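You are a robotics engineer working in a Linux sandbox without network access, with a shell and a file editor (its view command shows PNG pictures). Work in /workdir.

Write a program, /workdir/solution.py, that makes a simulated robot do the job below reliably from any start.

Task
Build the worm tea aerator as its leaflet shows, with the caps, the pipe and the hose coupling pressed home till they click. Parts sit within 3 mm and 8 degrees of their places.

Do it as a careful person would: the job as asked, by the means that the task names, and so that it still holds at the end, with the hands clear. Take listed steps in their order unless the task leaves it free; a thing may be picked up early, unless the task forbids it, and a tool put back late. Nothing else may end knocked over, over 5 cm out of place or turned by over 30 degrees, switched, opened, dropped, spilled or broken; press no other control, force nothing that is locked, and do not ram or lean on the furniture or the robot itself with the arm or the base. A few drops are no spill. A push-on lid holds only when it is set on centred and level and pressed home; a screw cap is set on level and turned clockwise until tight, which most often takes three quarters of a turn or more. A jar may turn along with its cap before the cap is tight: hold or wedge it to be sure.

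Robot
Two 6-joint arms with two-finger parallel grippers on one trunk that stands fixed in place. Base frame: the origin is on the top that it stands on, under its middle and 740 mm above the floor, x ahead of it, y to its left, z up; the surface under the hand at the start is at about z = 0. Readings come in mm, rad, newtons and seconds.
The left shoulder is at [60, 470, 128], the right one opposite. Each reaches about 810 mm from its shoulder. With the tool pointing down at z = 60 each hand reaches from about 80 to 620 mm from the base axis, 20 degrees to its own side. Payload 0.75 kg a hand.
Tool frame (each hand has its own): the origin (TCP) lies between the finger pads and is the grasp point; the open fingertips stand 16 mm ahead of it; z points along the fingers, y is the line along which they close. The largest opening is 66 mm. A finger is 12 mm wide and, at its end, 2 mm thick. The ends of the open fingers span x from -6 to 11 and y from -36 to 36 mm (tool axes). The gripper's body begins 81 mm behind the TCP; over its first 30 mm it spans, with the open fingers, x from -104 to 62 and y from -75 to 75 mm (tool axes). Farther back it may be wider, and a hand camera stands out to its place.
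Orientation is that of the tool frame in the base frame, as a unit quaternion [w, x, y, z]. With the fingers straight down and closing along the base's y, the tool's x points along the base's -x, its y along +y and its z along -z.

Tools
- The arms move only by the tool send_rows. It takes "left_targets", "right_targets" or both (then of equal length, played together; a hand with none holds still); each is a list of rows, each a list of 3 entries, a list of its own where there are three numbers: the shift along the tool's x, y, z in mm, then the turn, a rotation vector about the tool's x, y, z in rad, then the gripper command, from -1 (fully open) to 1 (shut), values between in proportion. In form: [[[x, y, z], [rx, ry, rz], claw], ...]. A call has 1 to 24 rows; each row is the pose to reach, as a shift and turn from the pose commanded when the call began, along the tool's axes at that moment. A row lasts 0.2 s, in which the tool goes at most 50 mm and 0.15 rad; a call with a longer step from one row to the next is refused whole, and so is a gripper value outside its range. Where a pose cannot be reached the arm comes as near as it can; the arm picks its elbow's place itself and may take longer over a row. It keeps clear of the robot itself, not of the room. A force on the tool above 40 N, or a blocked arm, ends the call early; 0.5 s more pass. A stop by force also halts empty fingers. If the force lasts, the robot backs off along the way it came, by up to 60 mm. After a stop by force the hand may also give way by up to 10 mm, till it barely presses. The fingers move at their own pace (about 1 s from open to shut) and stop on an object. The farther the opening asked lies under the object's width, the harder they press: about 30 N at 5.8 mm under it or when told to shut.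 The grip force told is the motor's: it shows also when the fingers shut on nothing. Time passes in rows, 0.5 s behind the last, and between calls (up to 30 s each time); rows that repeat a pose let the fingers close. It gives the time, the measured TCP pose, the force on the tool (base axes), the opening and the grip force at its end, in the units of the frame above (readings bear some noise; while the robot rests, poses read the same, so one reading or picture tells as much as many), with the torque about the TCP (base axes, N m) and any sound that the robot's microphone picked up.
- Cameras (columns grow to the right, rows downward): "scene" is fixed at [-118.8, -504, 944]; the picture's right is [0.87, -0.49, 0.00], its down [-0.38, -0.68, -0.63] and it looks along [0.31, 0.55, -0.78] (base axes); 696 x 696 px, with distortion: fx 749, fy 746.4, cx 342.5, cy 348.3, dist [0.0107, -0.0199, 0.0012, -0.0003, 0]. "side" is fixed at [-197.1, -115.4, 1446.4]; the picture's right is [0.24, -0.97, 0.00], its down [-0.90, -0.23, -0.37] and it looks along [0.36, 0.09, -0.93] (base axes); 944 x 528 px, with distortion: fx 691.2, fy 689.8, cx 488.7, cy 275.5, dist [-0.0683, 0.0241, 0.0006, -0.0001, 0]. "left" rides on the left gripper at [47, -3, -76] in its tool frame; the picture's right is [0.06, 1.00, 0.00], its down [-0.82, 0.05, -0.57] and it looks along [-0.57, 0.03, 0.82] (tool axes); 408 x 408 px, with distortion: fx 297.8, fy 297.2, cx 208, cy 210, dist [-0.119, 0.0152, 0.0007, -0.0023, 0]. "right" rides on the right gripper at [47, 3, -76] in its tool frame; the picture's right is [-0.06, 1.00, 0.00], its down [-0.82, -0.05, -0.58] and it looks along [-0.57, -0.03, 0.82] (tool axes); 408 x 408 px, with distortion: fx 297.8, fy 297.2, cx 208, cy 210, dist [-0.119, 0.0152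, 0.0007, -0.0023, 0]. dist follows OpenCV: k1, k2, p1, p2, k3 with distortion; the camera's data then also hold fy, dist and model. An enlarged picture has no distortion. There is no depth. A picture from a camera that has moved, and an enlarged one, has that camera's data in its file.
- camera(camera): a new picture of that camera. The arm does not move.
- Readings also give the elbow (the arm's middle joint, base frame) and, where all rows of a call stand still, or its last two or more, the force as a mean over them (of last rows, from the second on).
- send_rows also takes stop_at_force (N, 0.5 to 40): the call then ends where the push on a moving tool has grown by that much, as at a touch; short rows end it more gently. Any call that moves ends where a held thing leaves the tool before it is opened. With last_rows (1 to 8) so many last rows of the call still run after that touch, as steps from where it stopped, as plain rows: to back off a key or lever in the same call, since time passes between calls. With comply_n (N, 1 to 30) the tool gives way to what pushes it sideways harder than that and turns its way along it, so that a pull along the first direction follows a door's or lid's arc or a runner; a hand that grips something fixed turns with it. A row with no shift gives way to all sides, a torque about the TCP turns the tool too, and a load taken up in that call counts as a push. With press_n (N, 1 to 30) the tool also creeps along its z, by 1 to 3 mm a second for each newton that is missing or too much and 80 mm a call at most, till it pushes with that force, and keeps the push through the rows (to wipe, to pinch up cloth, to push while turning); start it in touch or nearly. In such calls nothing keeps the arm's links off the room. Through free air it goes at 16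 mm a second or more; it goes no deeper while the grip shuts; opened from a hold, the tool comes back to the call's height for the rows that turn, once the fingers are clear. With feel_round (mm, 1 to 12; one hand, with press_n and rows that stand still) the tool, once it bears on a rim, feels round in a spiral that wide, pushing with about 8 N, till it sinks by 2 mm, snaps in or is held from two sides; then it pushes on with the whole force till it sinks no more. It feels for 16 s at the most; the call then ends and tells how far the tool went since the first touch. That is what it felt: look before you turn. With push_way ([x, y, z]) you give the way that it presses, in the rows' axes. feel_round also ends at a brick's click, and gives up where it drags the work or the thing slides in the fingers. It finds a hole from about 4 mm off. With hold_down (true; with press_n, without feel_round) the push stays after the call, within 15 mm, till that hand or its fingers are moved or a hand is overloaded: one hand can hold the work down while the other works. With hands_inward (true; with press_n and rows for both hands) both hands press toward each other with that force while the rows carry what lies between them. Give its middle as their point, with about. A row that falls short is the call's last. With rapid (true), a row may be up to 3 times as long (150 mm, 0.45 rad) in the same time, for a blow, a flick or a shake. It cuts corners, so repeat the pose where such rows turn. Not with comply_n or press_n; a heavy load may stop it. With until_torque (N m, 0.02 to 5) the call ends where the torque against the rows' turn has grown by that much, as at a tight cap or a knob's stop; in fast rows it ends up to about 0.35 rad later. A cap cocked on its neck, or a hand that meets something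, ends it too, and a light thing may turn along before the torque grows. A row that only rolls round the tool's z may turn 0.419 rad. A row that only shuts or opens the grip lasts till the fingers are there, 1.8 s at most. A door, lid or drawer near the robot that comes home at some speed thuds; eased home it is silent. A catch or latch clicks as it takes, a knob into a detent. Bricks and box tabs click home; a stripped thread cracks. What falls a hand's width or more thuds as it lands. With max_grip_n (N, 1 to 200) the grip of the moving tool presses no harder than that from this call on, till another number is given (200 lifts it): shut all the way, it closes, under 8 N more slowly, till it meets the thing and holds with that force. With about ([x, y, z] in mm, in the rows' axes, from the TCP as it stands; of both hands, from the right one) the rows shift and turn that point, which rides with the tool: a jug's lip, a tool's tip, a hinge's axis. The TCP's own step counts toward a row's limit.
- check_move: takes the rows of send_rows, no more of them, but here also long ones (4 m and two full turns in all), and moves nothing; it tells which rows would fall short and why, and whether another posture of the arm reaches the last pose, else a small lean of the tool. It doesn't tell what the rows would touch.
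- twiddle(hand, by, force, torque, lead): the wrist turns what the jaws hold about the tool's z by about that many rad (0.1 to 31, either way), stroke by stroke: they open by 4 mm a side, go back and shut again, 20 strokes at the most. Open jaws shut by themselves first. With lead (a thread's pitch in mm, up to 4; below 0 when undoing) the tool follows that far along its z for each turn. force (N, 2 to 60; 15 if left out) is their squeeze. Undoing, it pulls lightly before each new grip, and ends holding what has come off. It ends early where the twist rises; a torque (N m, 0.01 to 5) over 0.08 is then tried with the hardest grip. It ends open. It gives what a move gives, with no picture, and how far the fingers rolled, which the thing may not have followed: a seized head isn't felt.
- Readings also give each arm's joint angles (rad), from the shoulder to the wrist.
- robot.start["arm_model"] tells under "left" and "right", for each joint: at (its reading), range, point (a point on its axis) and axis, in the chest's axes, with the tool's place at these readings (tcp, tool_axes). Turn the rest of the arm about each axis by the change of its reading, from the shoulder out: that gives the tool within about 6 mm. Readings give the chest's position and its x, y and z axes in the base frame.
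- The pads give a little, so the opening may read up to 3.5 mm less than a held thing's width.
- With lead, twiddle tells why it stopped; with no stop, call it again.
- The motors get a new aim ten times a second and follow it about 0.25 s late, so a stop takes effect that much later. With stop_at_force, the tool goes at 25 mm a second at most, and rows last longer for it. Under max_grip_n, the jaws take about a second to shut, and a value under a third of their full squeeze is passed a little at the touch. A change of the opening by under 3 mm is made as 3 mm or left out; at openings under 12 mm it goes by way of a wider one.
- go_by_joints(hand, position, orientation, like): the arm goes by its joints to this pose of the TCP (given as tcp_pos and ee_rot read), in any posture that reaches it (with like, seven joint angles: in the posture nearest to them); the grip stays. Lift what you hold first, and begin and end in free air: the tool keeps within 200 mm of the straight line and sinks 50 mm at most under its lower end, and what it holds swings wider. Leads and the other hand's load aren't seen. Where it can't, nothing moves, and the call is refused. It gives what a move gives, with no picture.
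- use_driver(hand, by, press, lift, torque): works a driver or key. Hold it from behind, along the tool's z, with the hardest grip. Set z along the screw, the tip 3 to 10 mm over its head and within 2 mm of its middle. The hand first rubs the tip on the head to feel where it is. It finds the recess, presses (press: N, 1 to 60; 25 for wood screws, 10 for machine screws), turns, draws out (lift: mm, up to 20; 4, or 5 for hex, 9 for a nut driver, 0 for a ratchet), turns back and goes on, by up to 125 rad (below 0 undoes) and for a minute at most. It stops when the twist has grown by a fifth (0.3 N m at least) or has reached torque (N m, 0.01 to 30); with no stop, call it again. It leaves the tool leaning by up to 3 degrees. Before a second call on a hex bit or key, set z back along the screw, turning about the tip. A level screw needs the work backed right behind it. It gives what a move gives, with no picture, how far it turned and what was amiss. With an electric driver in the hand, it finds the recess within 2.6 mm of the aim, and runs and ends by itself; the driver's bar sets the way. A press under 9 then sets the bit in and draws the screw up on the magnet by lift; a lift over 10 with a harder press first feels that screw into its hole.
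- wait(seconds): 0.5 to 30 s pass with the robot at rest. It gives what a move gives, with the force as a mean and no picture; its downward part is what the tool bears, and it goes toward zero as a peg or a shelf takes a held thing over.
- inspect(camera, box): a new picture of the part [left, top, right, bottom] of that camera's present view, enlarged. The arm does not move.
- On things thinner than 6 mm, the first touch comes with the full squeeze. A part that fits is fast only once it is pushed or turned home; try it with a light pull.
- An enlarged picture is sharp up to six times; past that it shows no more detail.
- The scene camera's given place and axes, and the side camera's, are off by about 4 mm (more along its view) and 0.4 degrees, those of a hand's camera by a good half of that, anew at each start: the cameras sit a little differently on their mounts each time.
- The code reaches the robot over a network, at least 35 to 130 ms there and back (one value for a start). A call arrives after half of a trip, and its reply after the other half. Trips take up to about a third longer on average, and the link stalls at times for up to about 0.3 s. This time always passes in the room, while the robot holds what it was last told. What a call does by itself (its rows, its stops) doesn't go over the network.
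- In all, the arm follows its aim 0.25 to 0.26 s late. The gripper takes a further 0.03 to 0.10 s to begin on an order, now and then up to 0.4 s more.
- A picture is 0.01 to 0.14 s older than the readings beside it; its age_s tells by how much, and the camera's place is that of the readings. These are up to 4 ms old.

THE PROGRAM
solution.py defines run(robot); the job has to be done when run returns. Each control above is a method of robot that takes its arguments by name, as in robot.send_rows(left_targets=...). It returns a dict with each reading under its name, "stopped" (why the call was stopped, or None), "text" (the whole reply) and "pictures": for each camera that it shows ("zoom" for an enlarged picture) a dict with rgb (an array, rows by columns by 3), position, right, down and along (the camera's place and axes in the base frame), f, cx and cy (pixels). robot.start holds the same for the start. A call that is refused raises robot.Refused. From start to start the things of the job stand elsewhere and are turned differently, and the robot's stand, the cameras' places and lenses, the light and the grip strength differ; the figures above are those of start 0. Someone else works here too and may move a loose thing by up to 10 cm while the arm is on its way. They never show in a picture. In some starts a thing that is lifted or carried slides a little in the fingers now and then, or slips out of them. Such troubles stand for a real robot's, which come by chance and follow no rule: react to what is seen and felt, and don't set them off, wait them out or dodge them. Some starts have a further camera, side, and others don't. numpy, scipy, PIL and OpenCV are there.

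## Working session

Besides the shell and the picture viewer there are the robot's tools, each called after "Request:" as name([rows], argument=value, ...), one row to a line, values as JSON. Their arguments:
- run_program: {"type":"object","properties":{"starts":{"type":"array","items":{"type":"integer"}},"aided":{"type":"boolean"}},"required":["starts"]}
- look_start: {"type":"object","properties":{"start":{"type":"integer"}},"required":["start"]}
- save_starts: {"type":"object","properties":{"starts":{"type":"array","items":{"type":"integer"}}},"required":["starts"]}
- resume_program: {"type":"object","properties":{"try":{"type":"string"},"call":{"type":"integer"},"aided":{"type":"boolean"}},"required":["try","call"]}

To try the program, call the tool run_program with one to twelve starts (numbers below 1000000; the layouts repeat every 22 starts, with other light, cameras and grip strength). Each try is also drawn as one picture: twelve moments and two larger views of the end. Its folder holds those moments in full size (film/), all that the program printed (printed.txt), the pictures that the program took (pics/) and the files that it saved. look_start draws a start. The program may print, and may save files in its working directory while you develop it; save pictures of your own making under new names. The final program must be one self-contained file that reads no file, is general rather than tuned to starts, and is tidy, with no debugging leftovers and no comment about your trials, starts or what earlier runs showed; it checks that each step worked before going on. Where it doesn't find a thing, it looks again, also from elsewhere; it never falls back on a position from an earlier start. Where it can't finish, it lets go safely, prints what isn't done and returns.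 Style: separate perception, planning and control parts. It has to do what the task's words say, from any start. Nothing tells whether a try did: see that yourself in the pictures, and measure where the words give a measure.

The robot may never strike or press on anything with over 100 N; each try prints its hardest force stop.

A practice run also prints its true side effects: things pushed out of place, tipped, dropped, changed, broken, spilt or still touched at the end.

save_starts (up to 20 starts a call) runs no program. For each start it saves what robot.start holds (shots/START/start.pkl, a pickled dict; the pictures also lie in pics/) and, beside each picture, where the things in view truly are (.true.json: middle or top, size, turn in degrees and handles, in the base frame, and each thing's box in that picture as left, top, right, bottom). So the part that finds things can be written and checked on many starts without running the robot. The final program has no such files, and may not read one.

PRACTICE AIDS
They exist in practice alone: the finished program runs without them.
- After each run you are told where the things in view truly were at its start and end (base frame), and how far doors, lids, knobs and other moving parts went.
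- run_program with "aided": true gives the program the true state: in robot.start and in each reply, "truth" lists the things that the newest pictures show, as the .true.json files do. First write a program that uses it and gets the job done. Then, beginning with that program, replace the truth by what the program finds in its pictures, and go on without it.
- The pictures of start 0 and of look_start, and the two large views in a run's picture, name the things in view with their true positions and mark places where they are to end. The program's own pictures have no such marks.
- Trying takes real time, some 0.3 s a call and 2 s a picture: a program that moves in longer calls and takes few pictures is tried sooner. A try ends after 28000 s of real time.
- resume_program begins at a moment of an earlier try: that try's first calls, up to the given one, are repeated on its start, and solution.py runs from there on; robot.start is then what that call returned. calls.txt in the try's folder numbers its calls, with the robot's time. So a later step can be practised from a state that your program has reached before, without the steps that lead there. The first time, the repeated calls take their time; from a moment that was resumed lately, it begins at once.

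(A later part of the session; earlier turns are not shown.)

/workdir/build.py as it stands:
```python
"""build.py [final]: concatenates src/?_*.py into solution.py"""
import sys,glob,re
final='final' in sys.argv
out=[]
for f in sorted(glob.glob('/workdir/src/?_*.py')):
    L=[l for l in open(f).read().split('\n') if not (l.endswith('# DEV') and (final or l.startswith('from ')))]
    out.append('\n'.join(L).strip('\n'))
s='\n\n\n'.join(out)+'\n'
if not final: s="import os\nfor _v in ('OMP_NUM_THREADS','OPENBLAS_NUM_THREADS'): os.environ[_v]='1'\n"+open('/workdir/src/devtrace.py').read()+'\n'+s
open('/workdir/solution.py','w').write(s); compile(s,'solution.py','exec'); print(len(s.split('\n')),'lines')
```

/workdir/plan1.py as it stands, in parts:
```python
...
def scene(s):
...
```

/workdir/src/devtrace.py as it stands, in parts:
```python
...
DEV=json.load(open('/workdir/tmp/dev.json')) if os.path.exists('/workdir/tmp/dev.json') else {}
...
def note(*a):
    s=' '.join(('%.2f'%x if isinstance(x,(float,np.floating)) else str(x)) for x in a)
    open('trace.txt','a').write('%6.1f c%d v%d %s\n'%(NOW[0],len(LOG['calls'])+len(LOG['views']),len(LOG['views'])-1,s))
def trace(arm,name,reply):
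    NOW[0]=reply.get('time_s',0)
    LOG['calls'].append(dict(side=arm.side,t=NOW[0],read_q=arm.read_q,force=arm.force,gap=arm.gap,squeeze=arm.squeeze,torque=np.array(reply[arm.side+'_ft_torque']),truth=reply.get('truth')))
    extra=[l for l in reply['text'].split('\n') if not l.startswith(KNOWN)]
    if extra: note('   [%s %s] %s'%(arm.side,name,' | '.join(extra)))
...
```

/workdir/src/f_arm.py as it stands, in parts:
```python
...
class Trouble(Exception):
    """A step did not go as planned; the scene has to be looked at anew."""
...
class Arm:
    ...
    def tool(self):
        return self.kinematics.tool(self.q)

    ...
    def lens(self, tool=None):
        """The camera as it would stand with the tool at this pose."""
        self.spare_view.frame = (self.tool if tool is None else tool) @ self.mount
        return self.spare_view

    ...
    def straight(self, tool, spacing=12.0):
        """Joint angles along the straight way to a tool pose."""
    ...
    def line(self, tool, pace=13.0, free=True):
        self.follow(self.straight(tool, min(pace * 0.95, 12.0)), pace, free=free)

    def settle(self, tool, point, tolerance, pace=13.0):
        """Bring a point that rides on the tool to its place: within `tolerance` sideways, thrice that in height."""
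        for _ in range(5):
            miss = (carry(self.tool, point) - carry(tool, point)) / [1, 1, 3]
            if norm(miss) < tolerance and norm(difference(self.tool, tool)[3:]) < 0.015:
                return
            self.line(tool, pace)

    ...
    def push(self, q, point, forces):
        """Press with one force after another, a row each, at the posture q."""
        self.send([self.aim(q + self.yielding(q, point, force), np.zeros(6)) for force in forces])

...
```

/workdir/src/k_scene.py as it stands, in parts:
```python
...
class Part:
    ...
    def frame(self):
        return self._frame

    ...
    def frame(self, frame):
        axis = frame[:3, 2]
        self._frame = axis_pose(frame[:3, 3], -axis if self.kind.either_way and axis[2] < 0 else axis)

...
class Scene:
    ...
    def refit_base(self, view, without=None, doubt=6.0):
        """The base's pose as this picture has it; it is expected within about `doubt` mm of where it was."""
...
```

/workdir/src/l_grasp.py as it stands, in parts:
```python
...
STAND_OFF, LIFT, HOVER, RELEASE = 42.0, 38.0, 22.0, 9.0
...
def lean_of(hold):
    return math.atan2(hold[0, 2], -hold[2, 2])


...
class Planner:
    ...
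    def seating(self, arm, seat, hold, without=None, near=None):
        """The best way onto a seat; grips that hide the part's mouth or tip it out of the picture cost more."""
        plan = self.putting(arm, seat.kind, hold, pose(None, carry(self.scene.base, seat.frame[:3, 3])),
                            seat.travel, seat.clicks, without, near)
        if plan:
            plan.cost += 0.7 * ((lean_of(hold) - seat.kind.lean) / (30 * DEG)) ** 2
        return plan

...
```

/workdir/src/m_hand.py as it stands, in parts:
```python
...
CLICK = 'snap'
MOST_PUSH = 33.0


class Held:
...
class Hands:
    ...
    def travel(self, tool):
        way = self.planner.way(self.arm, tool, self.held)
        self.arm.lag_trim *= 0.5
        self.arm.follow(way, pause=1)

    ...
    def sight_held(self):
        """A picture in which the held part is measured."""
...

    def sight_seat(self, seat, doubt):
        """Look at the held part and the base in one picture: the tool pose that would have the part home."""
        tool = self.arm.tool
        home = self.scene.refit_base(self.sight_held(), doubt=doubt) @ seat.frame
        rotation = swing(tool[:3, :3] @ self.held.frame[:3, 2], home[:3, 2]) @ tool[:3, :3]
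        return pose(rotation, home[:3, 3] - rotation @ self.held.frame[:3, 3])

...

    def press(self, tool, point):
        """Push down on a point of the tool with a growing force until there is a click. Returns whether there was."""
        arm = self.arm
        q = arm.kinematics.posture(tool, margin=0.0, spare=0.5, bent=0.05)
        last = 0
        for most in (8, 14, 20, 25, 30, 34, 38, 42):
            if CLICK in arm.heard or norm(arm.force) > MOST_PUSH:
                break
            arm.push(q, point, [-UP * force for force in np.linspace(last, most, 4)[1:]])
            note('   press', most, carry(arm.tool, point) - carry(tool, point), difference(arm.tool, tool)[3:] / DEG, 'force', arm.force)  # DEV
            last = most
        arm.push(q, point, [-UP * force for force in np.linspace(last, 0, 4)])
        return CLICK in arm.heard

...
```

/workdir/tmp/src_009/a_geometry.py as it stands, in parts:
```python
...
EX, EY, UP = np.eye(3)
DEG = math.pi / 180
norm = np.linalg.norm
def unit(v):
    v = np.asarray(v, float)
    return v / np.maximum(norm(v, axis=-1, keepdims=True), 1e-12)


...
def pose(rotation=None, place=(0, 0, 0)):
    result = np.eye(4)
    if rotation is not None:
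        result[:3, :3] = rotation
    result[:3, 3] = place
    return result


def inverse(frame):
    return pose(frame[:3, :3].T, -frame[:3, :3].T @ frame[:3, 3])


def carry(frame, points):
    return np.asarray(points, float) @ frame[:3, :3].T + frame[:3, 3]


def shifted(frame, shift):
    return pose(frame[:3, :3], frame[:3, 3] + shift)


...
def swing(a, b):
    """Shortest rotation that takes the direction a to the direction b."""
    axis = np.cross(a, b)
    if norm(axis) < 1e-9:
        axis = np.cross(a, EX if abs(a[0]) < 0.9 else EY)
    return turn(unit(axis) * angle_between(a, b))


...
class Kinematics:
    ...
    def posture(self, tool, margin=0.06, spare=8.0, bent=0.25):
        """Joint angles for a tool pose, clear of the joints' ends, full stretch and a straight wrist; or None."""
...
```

```bash
cd /workdir && python3 - <<'E'
s=open('src/m_hand.py').read()
a=s.index("    def sight_seat(self"); b=s.index("    def press(self")
s=s[:a]+'''    def tool_for(self, frame):
        """The tool pose, nearest to the present one, that has the held part at this pose."""
        axes = self.arm.tool[:3, :3]
        axes = swing(axes @ self.held.frame[:3, 2], frame[:3, 2]) @ axes
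        return pose(axes, frame[:3, 3] - axes @ self.held.frame[:3, 3])

    def thread(self, seat):
        """Bring the held part over its seat and start it on; returns the tool pose for home and the plan."""
        arm, held = self.arm, self.held
        plan = self.planner.seating(arm, seat, inverse(held.frame))
        if not plan:
            raise Trouble(f'no way to put the {seat.kind.name} on')
        note('   seating lean', lean_of(inverse(held.frame)) / DEG, 'drop', plan.drop, 'q', arm.kinematics.posture(plan.tool), 'cost', plan.cost)  # DEV
        self.travel(shifted(plan.tool, UP * (seat.travel + HOVER)))

        def offset():
            """Of the part's mouth from where it first meets its post or socket."""
            return carry(arm.tool, held.mouth) - carry(entry, seat.kind.mouth)
        for attempt, probe in enumerate(PROBES):
            for look in range(4):
                base = self.scene.refit_base(self.sight_held(), doubt=2.0 if look or attempt else 6.0)
                entry = shifted(base @ seat.frame, UP * seat.travel)
                note('   over seat', offset())  # DEV
                if norm(offset()[:2]) < 2.5 + abs(probe) and offset()[2] < 15:
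                    break
                arm.settle(shifted(self.tool_for(entry), UP * 8), held.mouth, 1.5, pace=7.0)
            aim = shifted(self.tool_for(entry), probe * unit((entry[:3, 3] - arm.lens().eye) * [1, 1, 0]))
            arm.settle(shifted(aim, UP * 3), held.mouth, 0.75, pace=4.0)
            note('   settled', offset())  # DEV
            arm.line(shifted(aim, -UP * 8), pace=3.0, free=False)
            note('   sunk', offset(), 'force', arm.force, 'sight', unit(carry(arm.tool, held.mouth) - arm.lens().eye))  # DEV
            if seat.clicks and -4.5 < offset()[2] < -1.5:
                arm.push(arm.straight(shifted(aim, -UP * 7))[-1], held.mouth, [-UP * force for force in (4, 8, 11, 11)])
                note('   pushed', offset(), 'force', arm.force)  # DEV
            elif offset()[2] < -4.5 and not seat.clicks:
                self.sight_held()
                note('   seen', offset())  # DEV
            if offset()[2] < -4.5:
                return self.tool_for(shifted(entry, offset() * [0.5, 0.5, 0] - UP * seat.travel)), plan
            arm.line(shifted(aim, UP * (12 - min(offset()[2], 0))), pace=6.0, free=False)
        raise Trouble(f'the {seat.kind.name} does not go on')

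'''+s[b:]
s=s.replace("MOST_PUSH = 33.0\n","MOST_PUSH = 33.0\nPROBES = (0, 0, 1.5, -1.5, 3, -3)         # mm along the line of sight, where the camera judges least well\n")
s=s.replace("UP * (12 - min(offset()[2], 0))","UP * 12")
open('src/m_hand.py','w').write(s)
E
echo '{}' > tmp/dev.json; python3 build.py; (time python3 det.py 0 1 7 8 10 13) 2>&1 | cut -c1-150
```

```text
2529 lines
time 14.8
0
   EXTRA coupling [ 214. -340.   13.] [-0.7 -0.7  0. ] n2 m1.24
   pipe [array([ 367.42, -268.7 ,   91.51])] 0.0 c0 v-1    pipe 0.64 211 [-0.55 -0.15  0.01  0.39 -0.93  0.03]
time 11.3
1
   EXTRA coupling [ 315. -285.   20.] [ 1.  -0.2 -0. ] n3 m1.39
   pipe [array([ 395.59, -344.15,   91.48])] 0.0 c0 v-1    pipe 0.87 220 [-0.3  -0.22 -0.02  0.21 -0.07 -0.01]
time 9.0
7
   EXTRA basket [536. 603.  44.] [-0.1  0.3 -0.9] n1 m0.42
   EXTRA coupling [ 283. -463.   12.] [ 0.5 -0.9  0. ] n3 m1.23
   pipe [array([ 386.82, -392.28,   91.31])] 0.0 c0 v-1    pipe 0.74 309 [ 0.77 -1.08 -0.19  0.18  0.09 -0.09]
time 14.1
8
   EXTRA basket [425. 621.  25.] [ 0.  -0.9 -0.3] n1 m0.46
   EXTRA coupling [ 228. -403.   19.] [-0.5 -0.9  0. ] n2 m1.32
   pipe [array([ 386.41, -364.31,   91.05])] 0.0 c0 v-1    pipe 0.63 331 [ 0.36  0.45 -0.45  1.32 -0.2  -0.06]
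time 10.9
10
   EXTRA coupling [ 149. -245.   12.] [0.8 0.6 0. ] n2 m1.42
   EXTRA gasket [213. -87.  38.] [0.4 0.6 0.7] n1 m0.69
   pipe [array([ 330.96, -372.1 ,   91.82])] 0.0 c0 v-1    pipe 0.62 349 [ 0.15 -0.73  0.32 -0.47  0.47 -0.02]
time 8.5
13
   EXTRA coupling [ 319. -406.   21.] [-1.  -0.2  0. ] n4 m1.25
   pipe [array([ 403.73, -382.86,   92.06])] 0.0 c0 v-1    pipe 0.81 251 [ 0.27 -0.03  0.56  0.1   0.49 -0.05]

real	1m20.214s
user	1m20.533s
sys	0m0.891s
```

Request:
run_program(starts=[0,2,8,10])

```text
start 0: the program ran to its end; ended at 1458 s after 558 calls; force stops 0; side effects: none; picture: runs/013_start0/film.png
truly, at the start (base frame, mm): rubber gasket middle [288.0, 501.0, 6.0], turned -148.0 degrees; air stone middle [408.0, 496.0, 23.0], turned 101.0 degrees; rubber gasket middle [448.0, 339.0, 6.0], turned 68.0 degrees; air stone middle [357.0, 367.0, 32.0], turned -16.0 degrees; rubber gasket middle [444.0, 432.0, 6.0], turned 148.0 degrees; air stone middle [355.0, 490.0, 23.0], turned -20.0 degrees; rubber gasket middle [352.0, 243.0, 15.0], turned -11.0 degrees; air stone middle [285.0, 373.0, 32.0], turned -68.0 degrees; spacer collar middle [434.0, -76.0, 11.0], turned 46.0 degrees; mesh basket middle [328.0, -175.0, 49.0], turned -157.0 degrees; basket lid middle [205.0, -207.0, 18.0], turned -79.0 degrees; stone cap middle [201.0, 436.0, 9.0], turned -139.0 degrees; stone cap middle [196.0, 386.0, 9.0], turned -156.0 degrees; stone cap middle [202.0, 271.0, 9.0], turned 20.0 degrees; stone cap middle [226.0, 317.0, 18.0], turned 77.0 degrees; air pipe middle [368.0, -271.0, 92.0], turned -90.0 degrees
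truly, at the end (base frame, mm): rubber gasket middle [275.0, 111.0, 33.0], turned 144.0 degrees; air stone middle [275.0, 110.0, 62.0], turned 38.0 degrees; rubber gasket middle [275.0, 11.0, 33.0], turned 20.0 degrees; air stone middle [375.0, 110.0, 62.0], turned -45.0 degrees; rubber gasket middle [375.0, 110.0, 33.0], turned 107.0 degrees; air stone middle [275.0, 11.0, 62.0], turned -85.0 degrees; rubber gasket middle [376.0, 10.0, 33.0], turned -29.0 degrees; air stone middle [375.0, 9.0, 62.0], turned -102.0 degrees; spacer collar middle [434.0, -76.0, 11.0], turned 46.0 degrees; mesh basket middle [328.0, -175.0, 49.0], turned -157.0 degrees; basket lid middle [205.0, -207.0, 18.0], turned -79.0 degrees; stone cap middle [201.0, 436.0, 9.0], turned -139.0 degrees; stone cap middle [196.0, 386.0, 9.0], turned -156.0 degrees; stone cap middle [275.0, 10.0, 93.0], turned -36.0 degrees; stone cap middle [375.0, 10.0, 93.0], turned 65.0 degrees; air pipe middle [368.0, -271.0, 92.0], turned -90.0 degrees
left ['cap', 'cap', 'pipe', 'collar', 'basket', 'lid', 'coupling']

start 2: the program ran to its end; ended at 1129 s after 546 calls; force stops 0; side effects: none; picture: runs/013_start2/film.png
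truly, at the start (base frame, mm): rubber gasket middle [454.0, 200.0, 6.0], turned 165.0 degrees; air stone middle [322.0, 315.0, 32.0], turned 117.0 degrees; rubber gasket middle [322.0, 397.0, 6.0], turned 145.0 degrees; air stone middle [350.0, 239.0, 32.0], turned -4.0 degrees; rubber gasket middle [321.0, 185.0, 15.0], turned 4.0 degrees; air stone middle [432.0, 379.0, 23.0], turned 29.0 degrees; rubber gasket middle [437.0, 112.0, 6.0], turned -24.0 degrees; air stone middle [403.0, 227.0, 32.0], turned -84.0 degrees; spacer collar middle [281.0, -287.0, 20.0], turned 21.0 degrees; mesh basket middle [346.0, -205.0, 49.0], turned -167.0 degrees; basket lid middle [209.0, -333.0, 16.0], turned 158.0 degrees; stone cap middle [274.0, 312.0, 18.0], turned -172.0 degrees; stone cap middle [225.0, 255.0, 18.0], turned 163.0 degrees; stone cap middle [269.0, 393.0, 9.0], turned -160.0 degrees; stone cap middle [171.0, 145.0, 9.0], turned -85.0 degrees; air pipe middle [382.0, -390.0, 92.0], turned -91.0 degrees
truly, at the end (base frame, mm): rubber gasket middle [276.0, -89.0, 33.0], turned 121.0 degrees; air stone middle [274.0, 10.0, 62.0], turned 83.0 degrees; rubber gasket middle [375.0, 12.0, 33.0], turned 107.0 degrees; air stone middle [276.0, -89.0, 62.0], turned -4.0 degrees; rubber gasket middle [275.0, 10.0, 33.0], turned 33.0 degrees; air stone middle [375.0, 12.0, 62.0], turned -12.0 degrees; rubber gasket middle [376.0, -88.0, 33.0], turned -71.0 degrees; air stone middle [377.0, -89.0, 62.0], turned -17.0 degrees; spacer collar middle [281.0, -287.0, 20.0], turned 21.0 degrees; mesh basket middle [346.0, -205.0, 49.0], turned -167.0 degrees; basket lid middle [209.0, -333.0, 16.0], turned 158.0 degrees; stone cap middle [276.0, -90.0, 93.0], turned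 178.0 degrees; stone cap middle [376.0, -88.0, 93.0], turned 110.0 degrees; stone cap middle [375.0, 12.0, 93.0], turned 165.0 degrees; stone cap middle [275.0, 10.0, 93.0], turned 88.0 degrees; air pipe middle [322.0, 74.0, 31.0], turned 130.0 degrees
left ['pipe', 'collar', 'basket', 'lid', 'coupling']

start 8: the program ran to its end; ended at 884 s after 441 calls; force stops 0; side effects: none; picture: runs/013_start8/film.png
truly, at the start (base frame, mm): rubber gasket middle [355.0, 327.0, 15.0], turned 106.0 degrees; air stone middle [445.0, 278.0, 14.0], turned -94.0 degrees; rubber gasket middle [385.0, 393.0, 6.0], turned -15.0 degrees; air stone middle [455.0, 150.0, 14.0], turned -93.0 degrees; rubber gasket middle [421.0, 249.0, 13.0], turned 114.0 degrees; air stone middle [307.0, 303.0, 32.0], turned -93.0 degrees; rubber gasket middle [290.0, 196.0, 15.0], turned 98.0 degrees; air stone middle [447.0, 95.0, 23.0], turned 117.0 degrees; spacer collar middle [381.0, -452.0, 11.0], turned -4.0 degrees; mesh basket middle [351.0, -183.0, 49.0], turned 86.0 degrees; basket lid middle [240.0, -193.0, 19.0], turned 62.0 degrees; stone cap middle [224.0, 317.0, 18.0], turned 45.0 degrees; stone cap middle [263.0, 128.0, 18.0], turned 131.0 degrees; stone cap middle [176.0, 211.0, 9.0], turned -173.0 degrees; stone cap middle [198.0, 90.0, 9.0], turned 154.0 degrees; air pipe middle [385.0, -363.0, 92.0], turned -87.0 degrees
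truly, at the end (base frame, mm): rubber gasket middle [275.0, -89.0, 33.0], turned 18.0 degrees; air stone middle [275.0, 11.0, 62.0], turned 39.0 degrees; rubber gasket middle [376.0, 10.0, 33.0], turned -58.0 degrees; air stone middle [375.0, 10.0, 62.0], turned 50.0 degrees; rubber gasket middle [275.0, 10.0, 33.0], turned 8.0 degrees; air stone middle [275.0, -91.0, 62.0], turned -158.0 degrees; rubber gasket middle [375.0, -90.0, 33.0], turned 42.0 degrees; air stone middle [376.0, -90.0, 62.0], turned 131.0 degrees; spacer collar middle [381.0, -452.0, 11.0], turned -4.0 degrees; mesh basket middle [351.0, -183.0, 49.0], turned 86.0 degrees; basket lid middle [240.0, -193.0, 19.0], turned 62.0 degrees; stone cap middle [375.0, 10.0, 93.0], turned 2.0 degrees; stone cap middle [275.0, -90.0, 93.0], turned 151.0 degrees; stone cap middle [123.0, 120.0, 12.0], turned -171.0 degrees; stone cap middle [375.0, -90.0, 93.0], turned -151.0 degrees; air pipe middle [385.0, -363.0, 92.0], turned -87.0 degrees
left ['cap', 'pipe', 'collar', 'basket', 'lid', 'coupling']

start 10: the program ran to its end; ended at 1000 s after 480 calls; force stops 0; side effects: none; picture: runs/013_start10/film.png
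truly, at the start (base frame, mm): rubber gasket middle [340.0, 221.0, 15.0], turned -119.0 degrees; air stone middle [286.0, 443.0, 23.0], turned -175.0 degrees; rubber gasket middle [246.0, 208.0, 15.0], turned 158.0 degrees; air stone middle [409.0, 286.0, 14.0], turned -88.0 degrees; rubber gasket middle [343.0, 453.0, 6.0], turned 79.0 degrees; air stone middle [414.0, 360.0, 23.0], turned -165.0 degrees; rubber gasket middle [409.0, 417.0, 6.0], turned 5.0 degrees; air stone middle [370.0, 154.0, 23.0], turned -133.0 degrees; spacer collar middle [224.0, -147.0, 15.0], turned -10.0 degrees; mesh basket middle [301.0, -153.0, 45.0], turned -39.0 degrees; basket lid middle [261.0, -351.0, 19.0], turned 154.0 degrees; stone cap middle [179.0, 444.0, 9.0], turned -119.0 degrees; stone cap middle [152.0, 298.0, 9.0], turned 102.0 degrees; stone cap middle [193.0, 243.0, 18.0], turned 26.0 degrees; stone cap middle [174.0, 172.0, 18.0], turned 167.0 degrees; air pipe middle [328.0, -370.0, 92.0], turned -91.0 degrees
truly, at the end (base frame, mm): rubber gasket middle [326.0, -39.0, 33.0], turned -95.0 degrees; air stone middle [226.0, -40.0, 62.0], turned 121.0 degrees; rubber gasket middle [225.0, 60.0, 33.0], turned 94.0 degrees; air stone middle [225.0, 61.0, 62.0], turned 126.0 degrees; rubber gasket middle [225.0, -40.0, 33.0], turned 11.0 degrees; air stone middle [325.0, 61.0, 62.0], turned 156.0 degrees; rubber gasket middle [325.0, 61.0, 33.0], turned -12.0 degrees; air stone middle [326.0, -39.0, 62.0], turned -166.0 degrees; spacer collar middle [275.0, 10.0, 56.0], turned 155.0 degrees; mesh basket middle [275.0, 10.0, 107.0], turned -44.0 degrees; basket lid middle [275.0, 10.0, 157.0], turned -126.0 degrees; stone cap middle [225.0, 60.0, 93.0], turned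 -173.0 degrees; stone cap middle [325.0, 61.0, 93.0], turned 47.0 degrees; stone cap middle [226.0, -40.0, 93.0], turned 29.0 degrees; stone cap middle [326.0, -39.0, 93.0], turned -140.0 degrees; air pipe middle [275.0, 10.0, 110.0], turned -45.0 degrees
left []
```

```bash
cd /workdir; cat > tr.sh <<'E'
#!/bin/bash
# tr.sh run_start [from_time] : condensed trace
grep -E "survey|take|staging|set down|done|TROUBLE|heard|searched|pushed" runs/$1/trace.txt | sed 's/  */ /g' | awk -v t=${2:-0} '$1>=t' | cut -c1-${3:-130}
E
chmod +x tr.sh; ./tr.sh 013_start0 | head -90
```

```text
 92.1 c61 v25 survey basket(327,-174,49;0) basket(509,-581,30;106) collar(433,-74,11;1) gasket(348,245,15;1) lid(205,-206,18;19) g
 92.1 c61 v25 take gasket [347.52 244.61 14.97] [-0.02 0.02 1. ] left lean 10.00 cost 0.28
 151.3 c82 v31 done gasket False 1.13
 151.3 c82 v31 take gasket [442.83 342.18 6.01] [0.01 0.01 1. ] left lean 10.00 cost 0.28
 189.5 c103 v37 done gasket False -0.17
 189.5 c103 v37 take gasket [437.98 435.62 5.95] [-0.01 -0.01 1. ] left lean 10.00 cost 0.29
 200.9 c107 v39 TROUBLE Missing the gasket is not where it was
 206.5 c109 v40 take gasket [448.81 405.84 3.93] [-0.01 0.01 1. ] left lean 10.00 cost 0.28
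 241.8 c130 v46 done gasket False -0.08
 241.8 c130 v46 take gasket [281.43 502.5 6.04] [-0.05 0.02 1. ] left lean 10.00 cost 0.33
 282.3 c152 v52 done gasket False 0.06
 282.3 c152 v52 take stone [279.24 374.09 31.51] [0. 0.01 1. ] left lean 20.00 cost 0.16
 327.8 c176 v58 done stone False 2.39
 327.8 c176 v58 take stone [348.16 492. 22.87] [-0. -0. 1.] left lean 10.00 cost 0.18
 368.2 c197 v64 done stone False 0.38
 368.2 c197 v64 take stone [351.73 368.8 30.85] [-0. -0.01 1. ] left lean 10.00 cost 0.18
 411.2 c222 v70 done stone False 0.74
 411.2 c222 v70 take stone [401.01 498.67 23.76] [-0. -0. 1.] left lean 10.00 cost 0.18
 455.1 c247 v76 done stone False 0.81
 455.1 c247 v76 take cap [220.04 317.86 17.93] [-0.01 -0. 1. ] left lean 10.00 cost 0.63
 508.9 c275 v81 [left send_rows] heard: snap
 515.5 c280 v82 done cap True 0.87
 515.5 c280 v82 take cap [196.95 271.06 7.64] [-0.01 0.01 1. ] left lean 10.00 cost 0.73
 554.1 c297 v86 [left send_rows] heard: snap
 560.8 c302 v87 done cap True 0.15
 560.8 c302 v87 take cap [189.58 386.93 8.98] [ 0.02 -0.06 1. ] left lean 10.00 cost 0.79
 604.9 c322 v89 TROUBLE Trouble the fingers did not close on the cap
 604.9 c322 v89 take cap [194.88 436.92 8.02] [ 0. -0.01 1. ] left lean 0.00 cost 1.04
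 673.5 c342 v91 TROUBLE Trouble the fingers did not close on the cap
 673.5 c342 v91 take cap [190.08 385.64 8.02] [ 0.01 -0. 1. ] left lean 10.00 cost 0.77
 759.9 c366 v93 TROUBLE Trouble the fingers did not close on the cap
 759.9 c366 v93 take cap [194.67 436.77 9.32] [-0.01 -0.01 1. ] left lean 0.00 cost 1.42
 848.2 c390 v95 TROUBLE Trouble the fingers did not close on the cap
 848.2 c390 v95 take cap [190.2 386.39 7.18] [-0.01 -0. 1. ] left lean 10.00 cost 0.77
 939.2 c414 v97 TROUBLE Trouble the fingers did not close on the cap
 939.2 c414 v97 take cap [195.29 436.12 8.27] [-0. -0. 1.] left lean 0.00 cost 1.42
1027.7 c438 v99 TROUBLE Trouble the fingers did not close on the cap
1027.7 c438 v99 take cap [190.39 386.34 7.1 ] [-0.02 0. 1. ] left lean 10.00 cost 0.77
1118.6 c462 v101 TROUBLE Trouble the fingers did not close on the cap
1118.6 c462 v101 take cap [195.1 435.98 8.61] [-0. -0. 1.] left lean 0.00 cost 1.42
1207.4 c486 v103 TROUBLE Trouble the fingers did not close on the cap
1207.4 c486 v103 take cap [190.83 386.47 7.05] [-0.02 -0. 1. ] left lean 10.00 cost 0.76
1297.5 c510 v105 TROUBLE Trouble the fingers did not close on the cap
1297.5 c510 v105 take cap [195.48 436.03 8.3 ] [ 0. -0.01 1. ] left lean 0.00 cost 1.42
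1384.5 c534 v107 TROUBLE Trouble the fingers did not close on the cap
1384.5 c534 v107 staging
1384.5 c534 v107 take cap [ 370.36 -274.37 20.32] [ 0.13 -0.3 -0.95] right lean 110.00 cost 3.75
1399.7 c539 v109 TROUBLE Trouble the cap has moved
1399.7 c539 v109 staging
1399.7 c539 v109 take cap [ 369.51 -278.26 23.09] [ 0.11 -0.19 -0.98] right lean -110.00 cost 4.34
1417.7 c545 v111 TROUBLE Trouble the cap has moved
1417.7 c545 v111 staging
1417.7 c545 v111 take cap [ 365.37 -275.66 21.39] [-0.16 -0.09 -0.98] right lean 141.00 cost 5.87
1436.3 c551 v113 TROUBLE Trouble the cap has moved
1436.3 c551 v113 staging
1436.3 c551 v113 take cap [ 361.13 -274.57 23.78] [-0.18 -0.04 -0.98] right lean 141.00 cost 4.63
1453.3 c557 v115 TROUBLE Trouble the cap has moved
```

```bash
cd /workdir && sed 's/  */ /g' runs/013_start0/trace.txt | awk '$1>=560 && $1<=680' | cut -c1-200; echo; sed 's/  */ /g' runs/013_start0/trace.txt | awk '$1>=185 && $1<=215' | cut -c1-200;  head -1 runs/013_start0/trace.txt >/dev/null; grep survey runs/013_start0/trace.txt
```

```text
 560.8 c302 v87 base 0.61 371 [-0.22 0.32 0.96 0.16 -0.3 0.42]
 560.8 c302 v87 check 0.76 0.85 65 [ 0.32 -0.28 0.15 -0.31 -0.09 0. ]
 560.8 c302 v87 done cap True 0.15
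 560.8 c302 v87 take cap [189.58 386.93 8.98] [ 0.02 -0.06 1. ] left lean 10.00 cost 0.79
 578.3 c308 v89 follow 0.70 0.78 104 [-0.24 0.08 0.49]
 578.3 c308 v89 near look [-0.24 0.08 0.28] 0.00
 579.6 c309 v89 [left send_rows] left hand out of reach, approached as far as the arm can: row 3 (row 3: the arm would meet the robot's body; short by 4.0 mm and 0.0 rad)
 581.0 c310 v89 [left send_rows] left hand out of reach, approached as far as the arm can: row 4 (row 4: the arm would meet the robot's body; short by 5.0 mm and 0.0 rad)
 582.2 c311 v89 [left send_rows] left hand out of reach, approached as far as the arm can: row 3 (row 3: the arm would meet the robot's body; short by 7.0 mm and 0.0 rad)
 583.0 c312 v89 [left send_rows] left hand out of reach, approached as far as the arm can: row 1 (row 1: the arm would meet the robot's body; short by 21.0 mm and 0.052 rad)
 583.8 c313 v89 [left send_rows] left hand out of reach, approached as far as the arm can: row 1 (row 1: the arm would meet the robot's body; short by 22.0 mm and 0.052 rad)
 584.6 c314 v89 [left send_rows] left hand out of reach, approached as far as the arm can: row 1 (row 1: the arm would meet the robot's body; short by 24.0 mm and 0.052 rad)
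 585.8 c315 v89 [left send_rows] left hand out of reach, approached as far as the arm can: row 3 (row 3: the arm would meet the robot's body; short by 4.0 mm and 0.0 rad)
 585.8 c315 v89 grasp miss [-12.53 8.86 40.43]
 589.4 c316 v89 [left send_rows] left hand out of reach, approached as far as the arm can: row 15 (row 15: the arm would meet the robot's body; short by 4.0 mm and 0.0 rad)
 591.1 c317 v89 grasp miss [-14.7 11.12 57.51]
 601.3 c320 v89 gap 13.70 squeeze 0.10
 604.9 c322 v89 TROUBLE Trouble the fingers did not close on the cap
 604.9 c322 v89 take cap [194.88 436.92 8.02] [ 0. -0.01 1. ] left lean 0.00 cost 1.04
 621.0 c328 v91 follow 0.71 0.77 72 [-0.52 0.7 0.94]
 621.0 c328 v91 near look [-0.52 0.7 0.82] 0.00
 647.1 c334 v91 [left send_rows] left hand out of reach, approached as far as the arm can: row 23 (row 23: the arm would meet the robot's body; short by 4.0 mm and 0.0 rad)
 648.1 c335 v91 [left send_rows] left hand out of reach, approached as far as the arm can: row 2 (row 2: the arm would meet the robot's body; short by 5.0 mm and 0.0 rad)
 648.1 c335 v91 grasp miss [-26.16 9.32 83.98]
 657.1 c337 v91 [left send_rows] left hand out of reach, approached as far as the arm can: row 15 (row 15: the arm would meet the robot's body; short by 4.0 mm and 0.0 rad)
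 657.1 c337 v91 grasp miss [-30.52 10.43 87.36]
 667.9 c339 v91 [left send_rows] left hand out of reach, approached as far as the arm can: row 24 (row 24: the arm would meet the robot's body; short by 4.0 mm and 0.017 rad)
 668.9 c340 v91 gap 13.70 squeeze 0.00
 673.5 c342 v91 TROUBLE Trouble the fingers did not close on the cap
 673.5 c342 v91 take cap [190.08 385.64 8.02] [ 0.01 -0. 1. ] left lean 10.00 cost 0.77

 189.5 c103 v37 base 0.70 187 [ 0.25 0.26 0.1 0.18 -0.3 -0.14]
 189.5 c103 v37 check 0.86 0.89 59 [-0.1 -0.06 -0.17 -0.17 0.02 0.01]
 189.5 c103 v37 done gasket False -0.17
 189.5 c103 v37 take gasket [437.98 435.62 5.95] [-0.01 -0.01 1. ] left lean 10.00 cost 0.29
 195.8 c105 v38 follow 0.16 0.11 89 [-0.38 0.18 -0.08]
 200.9 c107 v39 TROUBLE Missing the gasket is not where it was
 206.5 c109 v40 take gasket [448.81 405.84 3.93] [-0.01 0.01 1. ] left lean 10.00 cost 0.28
 213.4 c113 v42 follow 0.83 0.85 113 [-0.16 0.11 0.28]
 213.4 c113 v42 near look [-0.16 0.11 0.37] 0.00
  92.1 c61 v25 survey basket(327,-174,49;0) basket(509,-581,30;106) collar(433,-74,11;1) gasket(348,245,15;1) lid(205,-206,18;19) gasket(443,342,6;1) cap(221,318,17;1) cap(198,271,8;1) stone(279,374,32;0) stone(348,493,23;1) stone(351,369,32;1) gasket(438,435,6;1) stone(402,499,23;1) gasket(281,502,6;3) cap(195,437,9;3) cap(190,386,8;2) cap(370,-274,20;161) coupling(214,-340,13;89) pipe(369,-269,92;0)
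```

```bash
cd /workdir && ./tr.sh 013_start2 0 110 | grep -v "take\|done.*False" | head -70;  ./tr.sh 013_start8 0 110 | grep -v "take\|done.*False" | head -70; ./tr.sh 013_start10 0 110 | grep -v "take\|done.*False" | head -70
```

```text
 98.3 c65 v27 survey basket(349,-204,49;2) stone(404,228,32;0) gasket(323,185,15;3) gasket(455,201,6;3) gasket
 499.0 c267 v79 [left send_rows] heard: snap
 505.5 c272 v80 done cap True -0.15
 548.5 c293 v84 [left send_rows] heard: snap
 555.9 c298 v85 done cap True 0.39
 595.2 c318 v89 [left send_rows] heard: snap
 601.8 c323 v90 done cap True -0.09
 601.8 c323 v90 staging
 632.5 c337 v93 set down [139.14 118.79 12.22] [-0.73 -0.68 0.02] force [ 1.5 -1.2 1.2]
 635.8 c339 v93 staging
 664.7 c352 v96 set down [140.52 119.14 12.38] [ 0.23 -0.97 0. ] force [ 0.6 -5.1 6.3]
 701.4 c372 v100 [left send_rows] heard: snap
 710.5 c377 v101 done cap True 0.86
 765.8 c403 v108 pushed [ 0.63 1.12 -4.01] force [ 1.1 2.3 13. ]
 778.5 c410 v109 pushed [ 1.34 2.47 -4.28] force [-0.4 -2.3 7.7]
 809.9 c429 v112 TROUBLE Missing the pipe is not on
 819.6 c433 v114 searched [326.3 -38.35 10. ] [(385, -390, 92)]
 829.6 c437 v116 TROUBLE Missing the pipe is not where it was
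 840.0 c441 v118 searched [326.3 -38.35 10. ] [(387, -391, 92)]
 850.1 c445 v120 TROUBLE Missing the pipe is not where it was
 858.4 c449 v122 searched [326.3 -38.35 10. ] [(386, -391, 92)]
 873.0 c454 v124 TROUBLE Missing the pipe is not where it was
 886.2 c459 v126 searched [326.3 -38.35 10. ] [(386, -391, 92)]
 897.3 c463 v128 TROUBLE Missing the pipe is not where it was
 917.6 c469 v130 searched [326.3 -38.35 10. ] [(386, -391, 92)]
 927.5 c473 v132 TROUBLE Missing the pipe is not where it was
 938.0 c477 v134 searched [326.3 -38.35 10. ] [(386, -391, 92)]
 948.1 c481 v136 TROUBLE Missing the pipe is not where it was
 956.3 c485 v138 searched [326.3 -38.35 10. ] [(387, -391, 92)]
 970.4 c490 v140 TROUBLE Missing the pipe is not where it was
 983.7 c495 v142 searched [326.3 -38.35 10. ] [(386, -391, 92)]
 995.0 c499 v144 TROUBLE Missing the pipe is not where it was
1015.5 c505 v146 searched [326.3 -38.35 10. ] [(386, -391, 92)]
1025.5 c509 v148 TROUBLE Missing the pipe is not where it was
1035.8 c513 v150 searched [326.3 -38.35 10. ] [(386, -391, 92)]
1045.8 c517 v152 TROUBLE Missing the pipe is not where it was
1054.1 c521 v154 searched [326.3 -38.35 10. ] [(387, -391, 92)]
1068.4 c526 v156 TROUBLE Missing the pipe is not where it was
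1082.0 c531 v158 searched [326.3 -38.35 10. ] [(386, -391, 92)]
1093.0 c535 v160 TROUBLE Missing the pipe is not where it was
1113.5 c541 v162 searched [326.3 -38.35 10. ] [(386, -391, 92)]
1123.6 c545 v164 TROUBLE Missing the pipe is not where it was
 94.5 c62 v25 survey basket(349,-183,49;3) stone(453,151,13;90) cap(260,129,18;1) cap(195,91,9;1) gasket(287,1
 577.9 c293 v81 [left send_rows] heard: snap
 584.4 c298 v82 done cap True -0.01
 625.1 c318 v86 [left send_rows] heard: snap
 631.8 c323 v87 done cap True 1.15
 667.6 c341 v91 [left send_rows] heard: snap
 674.0 c346 v92 done cap True -0.11
 674.0 c346 v92 staging
 703.3 c359 v95 set down [120.29 118.95 12.2 ] [-0.77 -0.64 0.01] force [0. 0.5 1.6]
 706.9 c361 v95 staging
 740.1 c375 v98 set down [119.1 119.75 12.33] [ 0.17 -0.99 0. ] force [-0.8 -1.7 1.8]
 746.5 c379 v99 TROUBLE Trouble no clear way
 749.4 c381 v100 TROUBLE Trouble no clear way
 752.0 c383 v101 TROUBLE Trouble no clear way
 754.7 c385 v102 TROUBLE Trouble no clear way
 757.4 c387 v103 TROUBLE Trouble no clear way
 761.7 c389 v104 searched [322.3 -38.37 10. ] []
 767.2 c391 v105 searched [322.3 -38.37 10. ] []
 771.5 c393 v106 searched [270. 0. 10.] []
 774.2 c395 v107 searched [420. 0. 10.] []
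 782.2 c398 v108 searched [ 270. -175. 10.] []
 786.1 c400 v109 searched [ 420. -175. 10.] []
 791.1 c402 v110 searched [110. 0. 10.] [(119, 121, 13)]
 791.1 c402 v110 TROUBLE Trouble no clear way
 791.1 c402 v110 TROUBLE Trouble no clear way
 791.1 c402 v110 TROUBLE Trouble no clear way
 791.1 c402 v110 TROUBLE Trouble no clear way
 791.1 c402 v110 TROUBLE Trouble no clear way
 806.2 c404 v111 searched [322.3 -38.37 10. ] []
 814.7 c406 v112 searched [322.3 -38.37 10. ] []
 819.0 c408 v113 searched [270. 0. 10.] []
 822.6 c410 v114 searched [420. 0. 10.] []
 827.4 c412 v115 searched [ 270. -175. 10.] []
 831.3 c414 v116 searched [ 420. -175. 10.] []
 836.2 c416 v117 searched [110. 0. 10.] [(118, 121, 12)]
 836.2 c416 v117 staging
 865.2 c430 v120 set down [119.03 120.12 12.4 ] [ 0.17 -0.99 0. ] force [ 0. -3.4 7.1]
 870.5 c434 v121 TROUBLE Trouble no clear way
 873.2 c436 v122 TROUBLE Trouble no clear way
 875.8 c438 v123 TROUBLE Trouble no clear way
 878.4 c440 v124 TROUBLE Trouble no clear way
 100.5 c65 v27 survey basket(302,-154,45;13) stone(369,153,22;0) gasket(338,219,15;4) collar(225,-149,16;88) s
 174.4 c89 v34 TROUBLE Missing the gasket is not where it was
 552.8 c275 v81 [left send_rows] heard: snap
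 559.6 c280 v82 done cap True 0.45
 599.5 c297 v86 [left send_rows] heard: snap
 606.0 c302 v87 done cap True 1.04
 648.1 c320 v91 [left send_rows] heard: snap
 654.8 c325 v92 done cap True -0.18
 704.1 c344 v96 [left send_rows] heard: snap
 711.5 c349 v97 done cap True 0.12
 760.1 c372 v102 [right send_rows] heard: snap
 768.4 c377 v103 done pipe True 0.53
 987.5 c474 v126 [right send_rows] heard: snap
 995.6 c479 v127 done coupling True 0.41
```

```bash
cd /workdir && sed 's/  */ /g' runs/013_start2/trace.txt | awk '$1>=710 && $1<=830' | cut -c1-170; python3 lg.py 013_start2 103 105 106 107 108 109 110 111
```

```text
 710.5 c377 v101 base 0.63 386 [0.73 0.91 0.74 0.01 0.02 0.22]
 710.5 c377 v101 check 0.79 0.88 69 [ 0.62 0.5 0.86 0.15 -0.31 0. ]
 710.5 c377 v101 done cap True 0.86
 723.6 c380 v102 follow 0.74 0.73 90 [-0.61 -0.01 0.75]
 723.6 c380 v102 take pipe [ 384.45 -389.39 92.88] [ 0. -0. 1.] right lean 10.00 cost 0.00
 725.8 c382 v103 follow 0.74 0.73 90 [-0.46 -0.23 0.63]
 729.1 c384 v104 follow 0.74 0.77 132 [ 1.06 0.43 -1.96]
 729.1 c384 v104 near look [1.06 0.43 0.04] 0.00
 733.7 c386 v104 grasp miss [-0.44 0.16 -0.05]
 733.7 c386 v104 grasp miss [-0.44 0.16 -0.05]
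 734.7 c387 v104 gap 14.40 squeeze 27.90
 738.9 c388 v104 seating lean 10.11 drop 0.00 q [ 1.02 0.42 1.32 0. 1.23 -0. ] cost 0.00
 743.8 c390 v105 held 0.57 95 [ 0.7 -0.36 -0.06 0.37 -0.57 -0.07]
 743.8 c390 v105 base 0.66 452 [ 0.28 -0.36 0.97 -0.05 0.01 -0.13]
 743.8 c390 v105 over seat [-0.22 -0.47 21.08]
 745.7 c392 v106 held 0.63 95 [ 1.72 0.01 2.48 0.13 -10.06 -0.02]
 745.7 c392 v106 base 0.65 463 [-0.05 -0.06 0.99 -0.09 0.04 -0. ]
 745.7 c392 v106 over seat [ 7.02 10.72 6.2 ]
 753.6 c396 v107 held 0.57 101 [ 0.37 0.39 0.81 -0.57 2.38 0.01]
 753.6 c396 v107 base 0.67 385 [ 0.07 -0.27 0.7 -0.17 -0.04 0.04]
 753.6 c396 v107 over seat [-2.49 -1.83 7.04]
 756.0 c398 v108 held 0.55 96 [ 0.41 0.07 -0.65 -0.01 0.7 0. ]
 756.0 c398 v108 base 0.66 389 [-0.15 0.31 0.97 -0.12 -0.01 -0.06]
 756.0 c398 v108 over seat [-0.41 -1.23 8.47]
 761.5 c401 v108 settled [ 0.3 -0.26 3.02]
 764.5 c402 v108 sunk [ 0.45 0.43 -3.89] force [0.5 1. 1.2] sight [ 0.14 0.2 -0.97]
 765.8 c403 v108 pushed [ 0.63 1.12 -4.01] force [ 1.1 2.3 13. ]
 768.4 c405 v109 held 0.51 99 [ 0.08 -0.17 0.45 -0.05 0.77 0. ]
 768.4 c405 v109 base 0.67 391 [ 0.28 -0.03 0.54 -0.13 -0.01 0.03]
 768.4 c405 v109 over seat [-1.1 -1.33 11.9 ]
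 774.5 c408 v109 settled [ 0.28 -0.62 3.06]
 777.1 c409 v109 sunk [ 1.52 2.88 -4.38] force [2.8 4.1 3.7] sight [ 0.15 0.21 -0.97]
 778.5 c410 v109 pushed [ 1.34 2.47 -4.28] force [-0.4 -2.3 7.7]
 781.1 c412 v110 held 0.50 102 [ 0.44 -0.05 0.72 0.21 0.66 -0.01]
 781.1 c412 v110 base 0.67 393 [ 0. -0.15 0.63 -0.11 -0.01 -0.01]
 781.1 c412 v110 over seat [-0.43 -1.11 10.43]
 783.5 c413 v110 settled [0.67 1.13 3.05]
 785.7 c414 v110 sunk [ 1.23 1.91 -5.26] force [2.1 2.8 3.6] sight [ 0.15 0.21 -0.97]
 789.0 c416 v110 press 8 [ 3.28 6.19 11.77] [ 1.71 -0.93 0.2 ] force [ 1.8 4.9 16. ]
 790.2 c417 v110 press 14 [ 3.38 6.11 11.79] [ 1.66 -1.09 0.35] force [-1.1 0.4 18.3]
 791.4 c418 v110 press 20 [ 2.98 6.22 11.39] [ 1.66 -1.09 0.35] force [ 4.3 6.4 25.7]
 792.5 c419 v110 press 25 [2.25 5.12 5.99] [ 1.24 -0.8 0.37] force [ 3. 4.4 25.8]
 793.7 c420 v110 press 30 [ 1.06 2.57 -0.47] [ 0.36 -0.38 0.21] force [ 3.3 3.8 25.5]
 794.8 c421 v110 press 34 [ 0.96 2.47 -1.27] [ 0.36 -0.38 0.22] force [-1. -0.5 29.9]
 796.0 c422 v110 press 38 [ 0.8 2.17 -1.36] [ 0.2 -0.34 0.31] force [-1.1 1.3 35.2]
 797.4 c423 v110 down 0.00 [-0.18 1.07 -0.86] force [ 1.9 3.4 -0.6]
 805.3 c427 v111 base 0.61 424 [-0.03 0.33 0.45 -0.02 0.01 -0.02]
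 805.3 c427 v111 check 0.13 0.13 92 [ 0.04 -0.02 0.06 0.01 0.05 -0. ]
 809.9 c429 v112 base 0.68 376 [-1.22 0.28 -0.54 -0.09 0.09 -0.12]
 809.9 c429 v112 check 0.19 0.18 90 [-0.02 -0.07 -0.44 0.28 -0.11 -0. ]
 809.9 c429 v112 done pipe False None
 809.9 c429 v112 TROUBLE Missing the pipe is not on
 819.6 c433 v114 pipe 0.00 0 [0. 0. 0. 0. 0. 0.]
 819.6 c433 v114 searched [326.3 -38.35 10. ] [(385, -390, 92)]
 819.6 c433 v114 take pipe [ 384.62 -389.54 91.5 ] [0. 0. 1.] right lean 10.00 cost 0.00
 824.6 c435 v115 follow 0.17 0.18 92 [ 1.21 -0.46 0.31]
 829.6 c437 v116 follow 0.13 0.12 90 [ 0.89 -1.38 -0.21]
 829.6 c437 v116 TROUBLE Missing the pipe is not where it was
```

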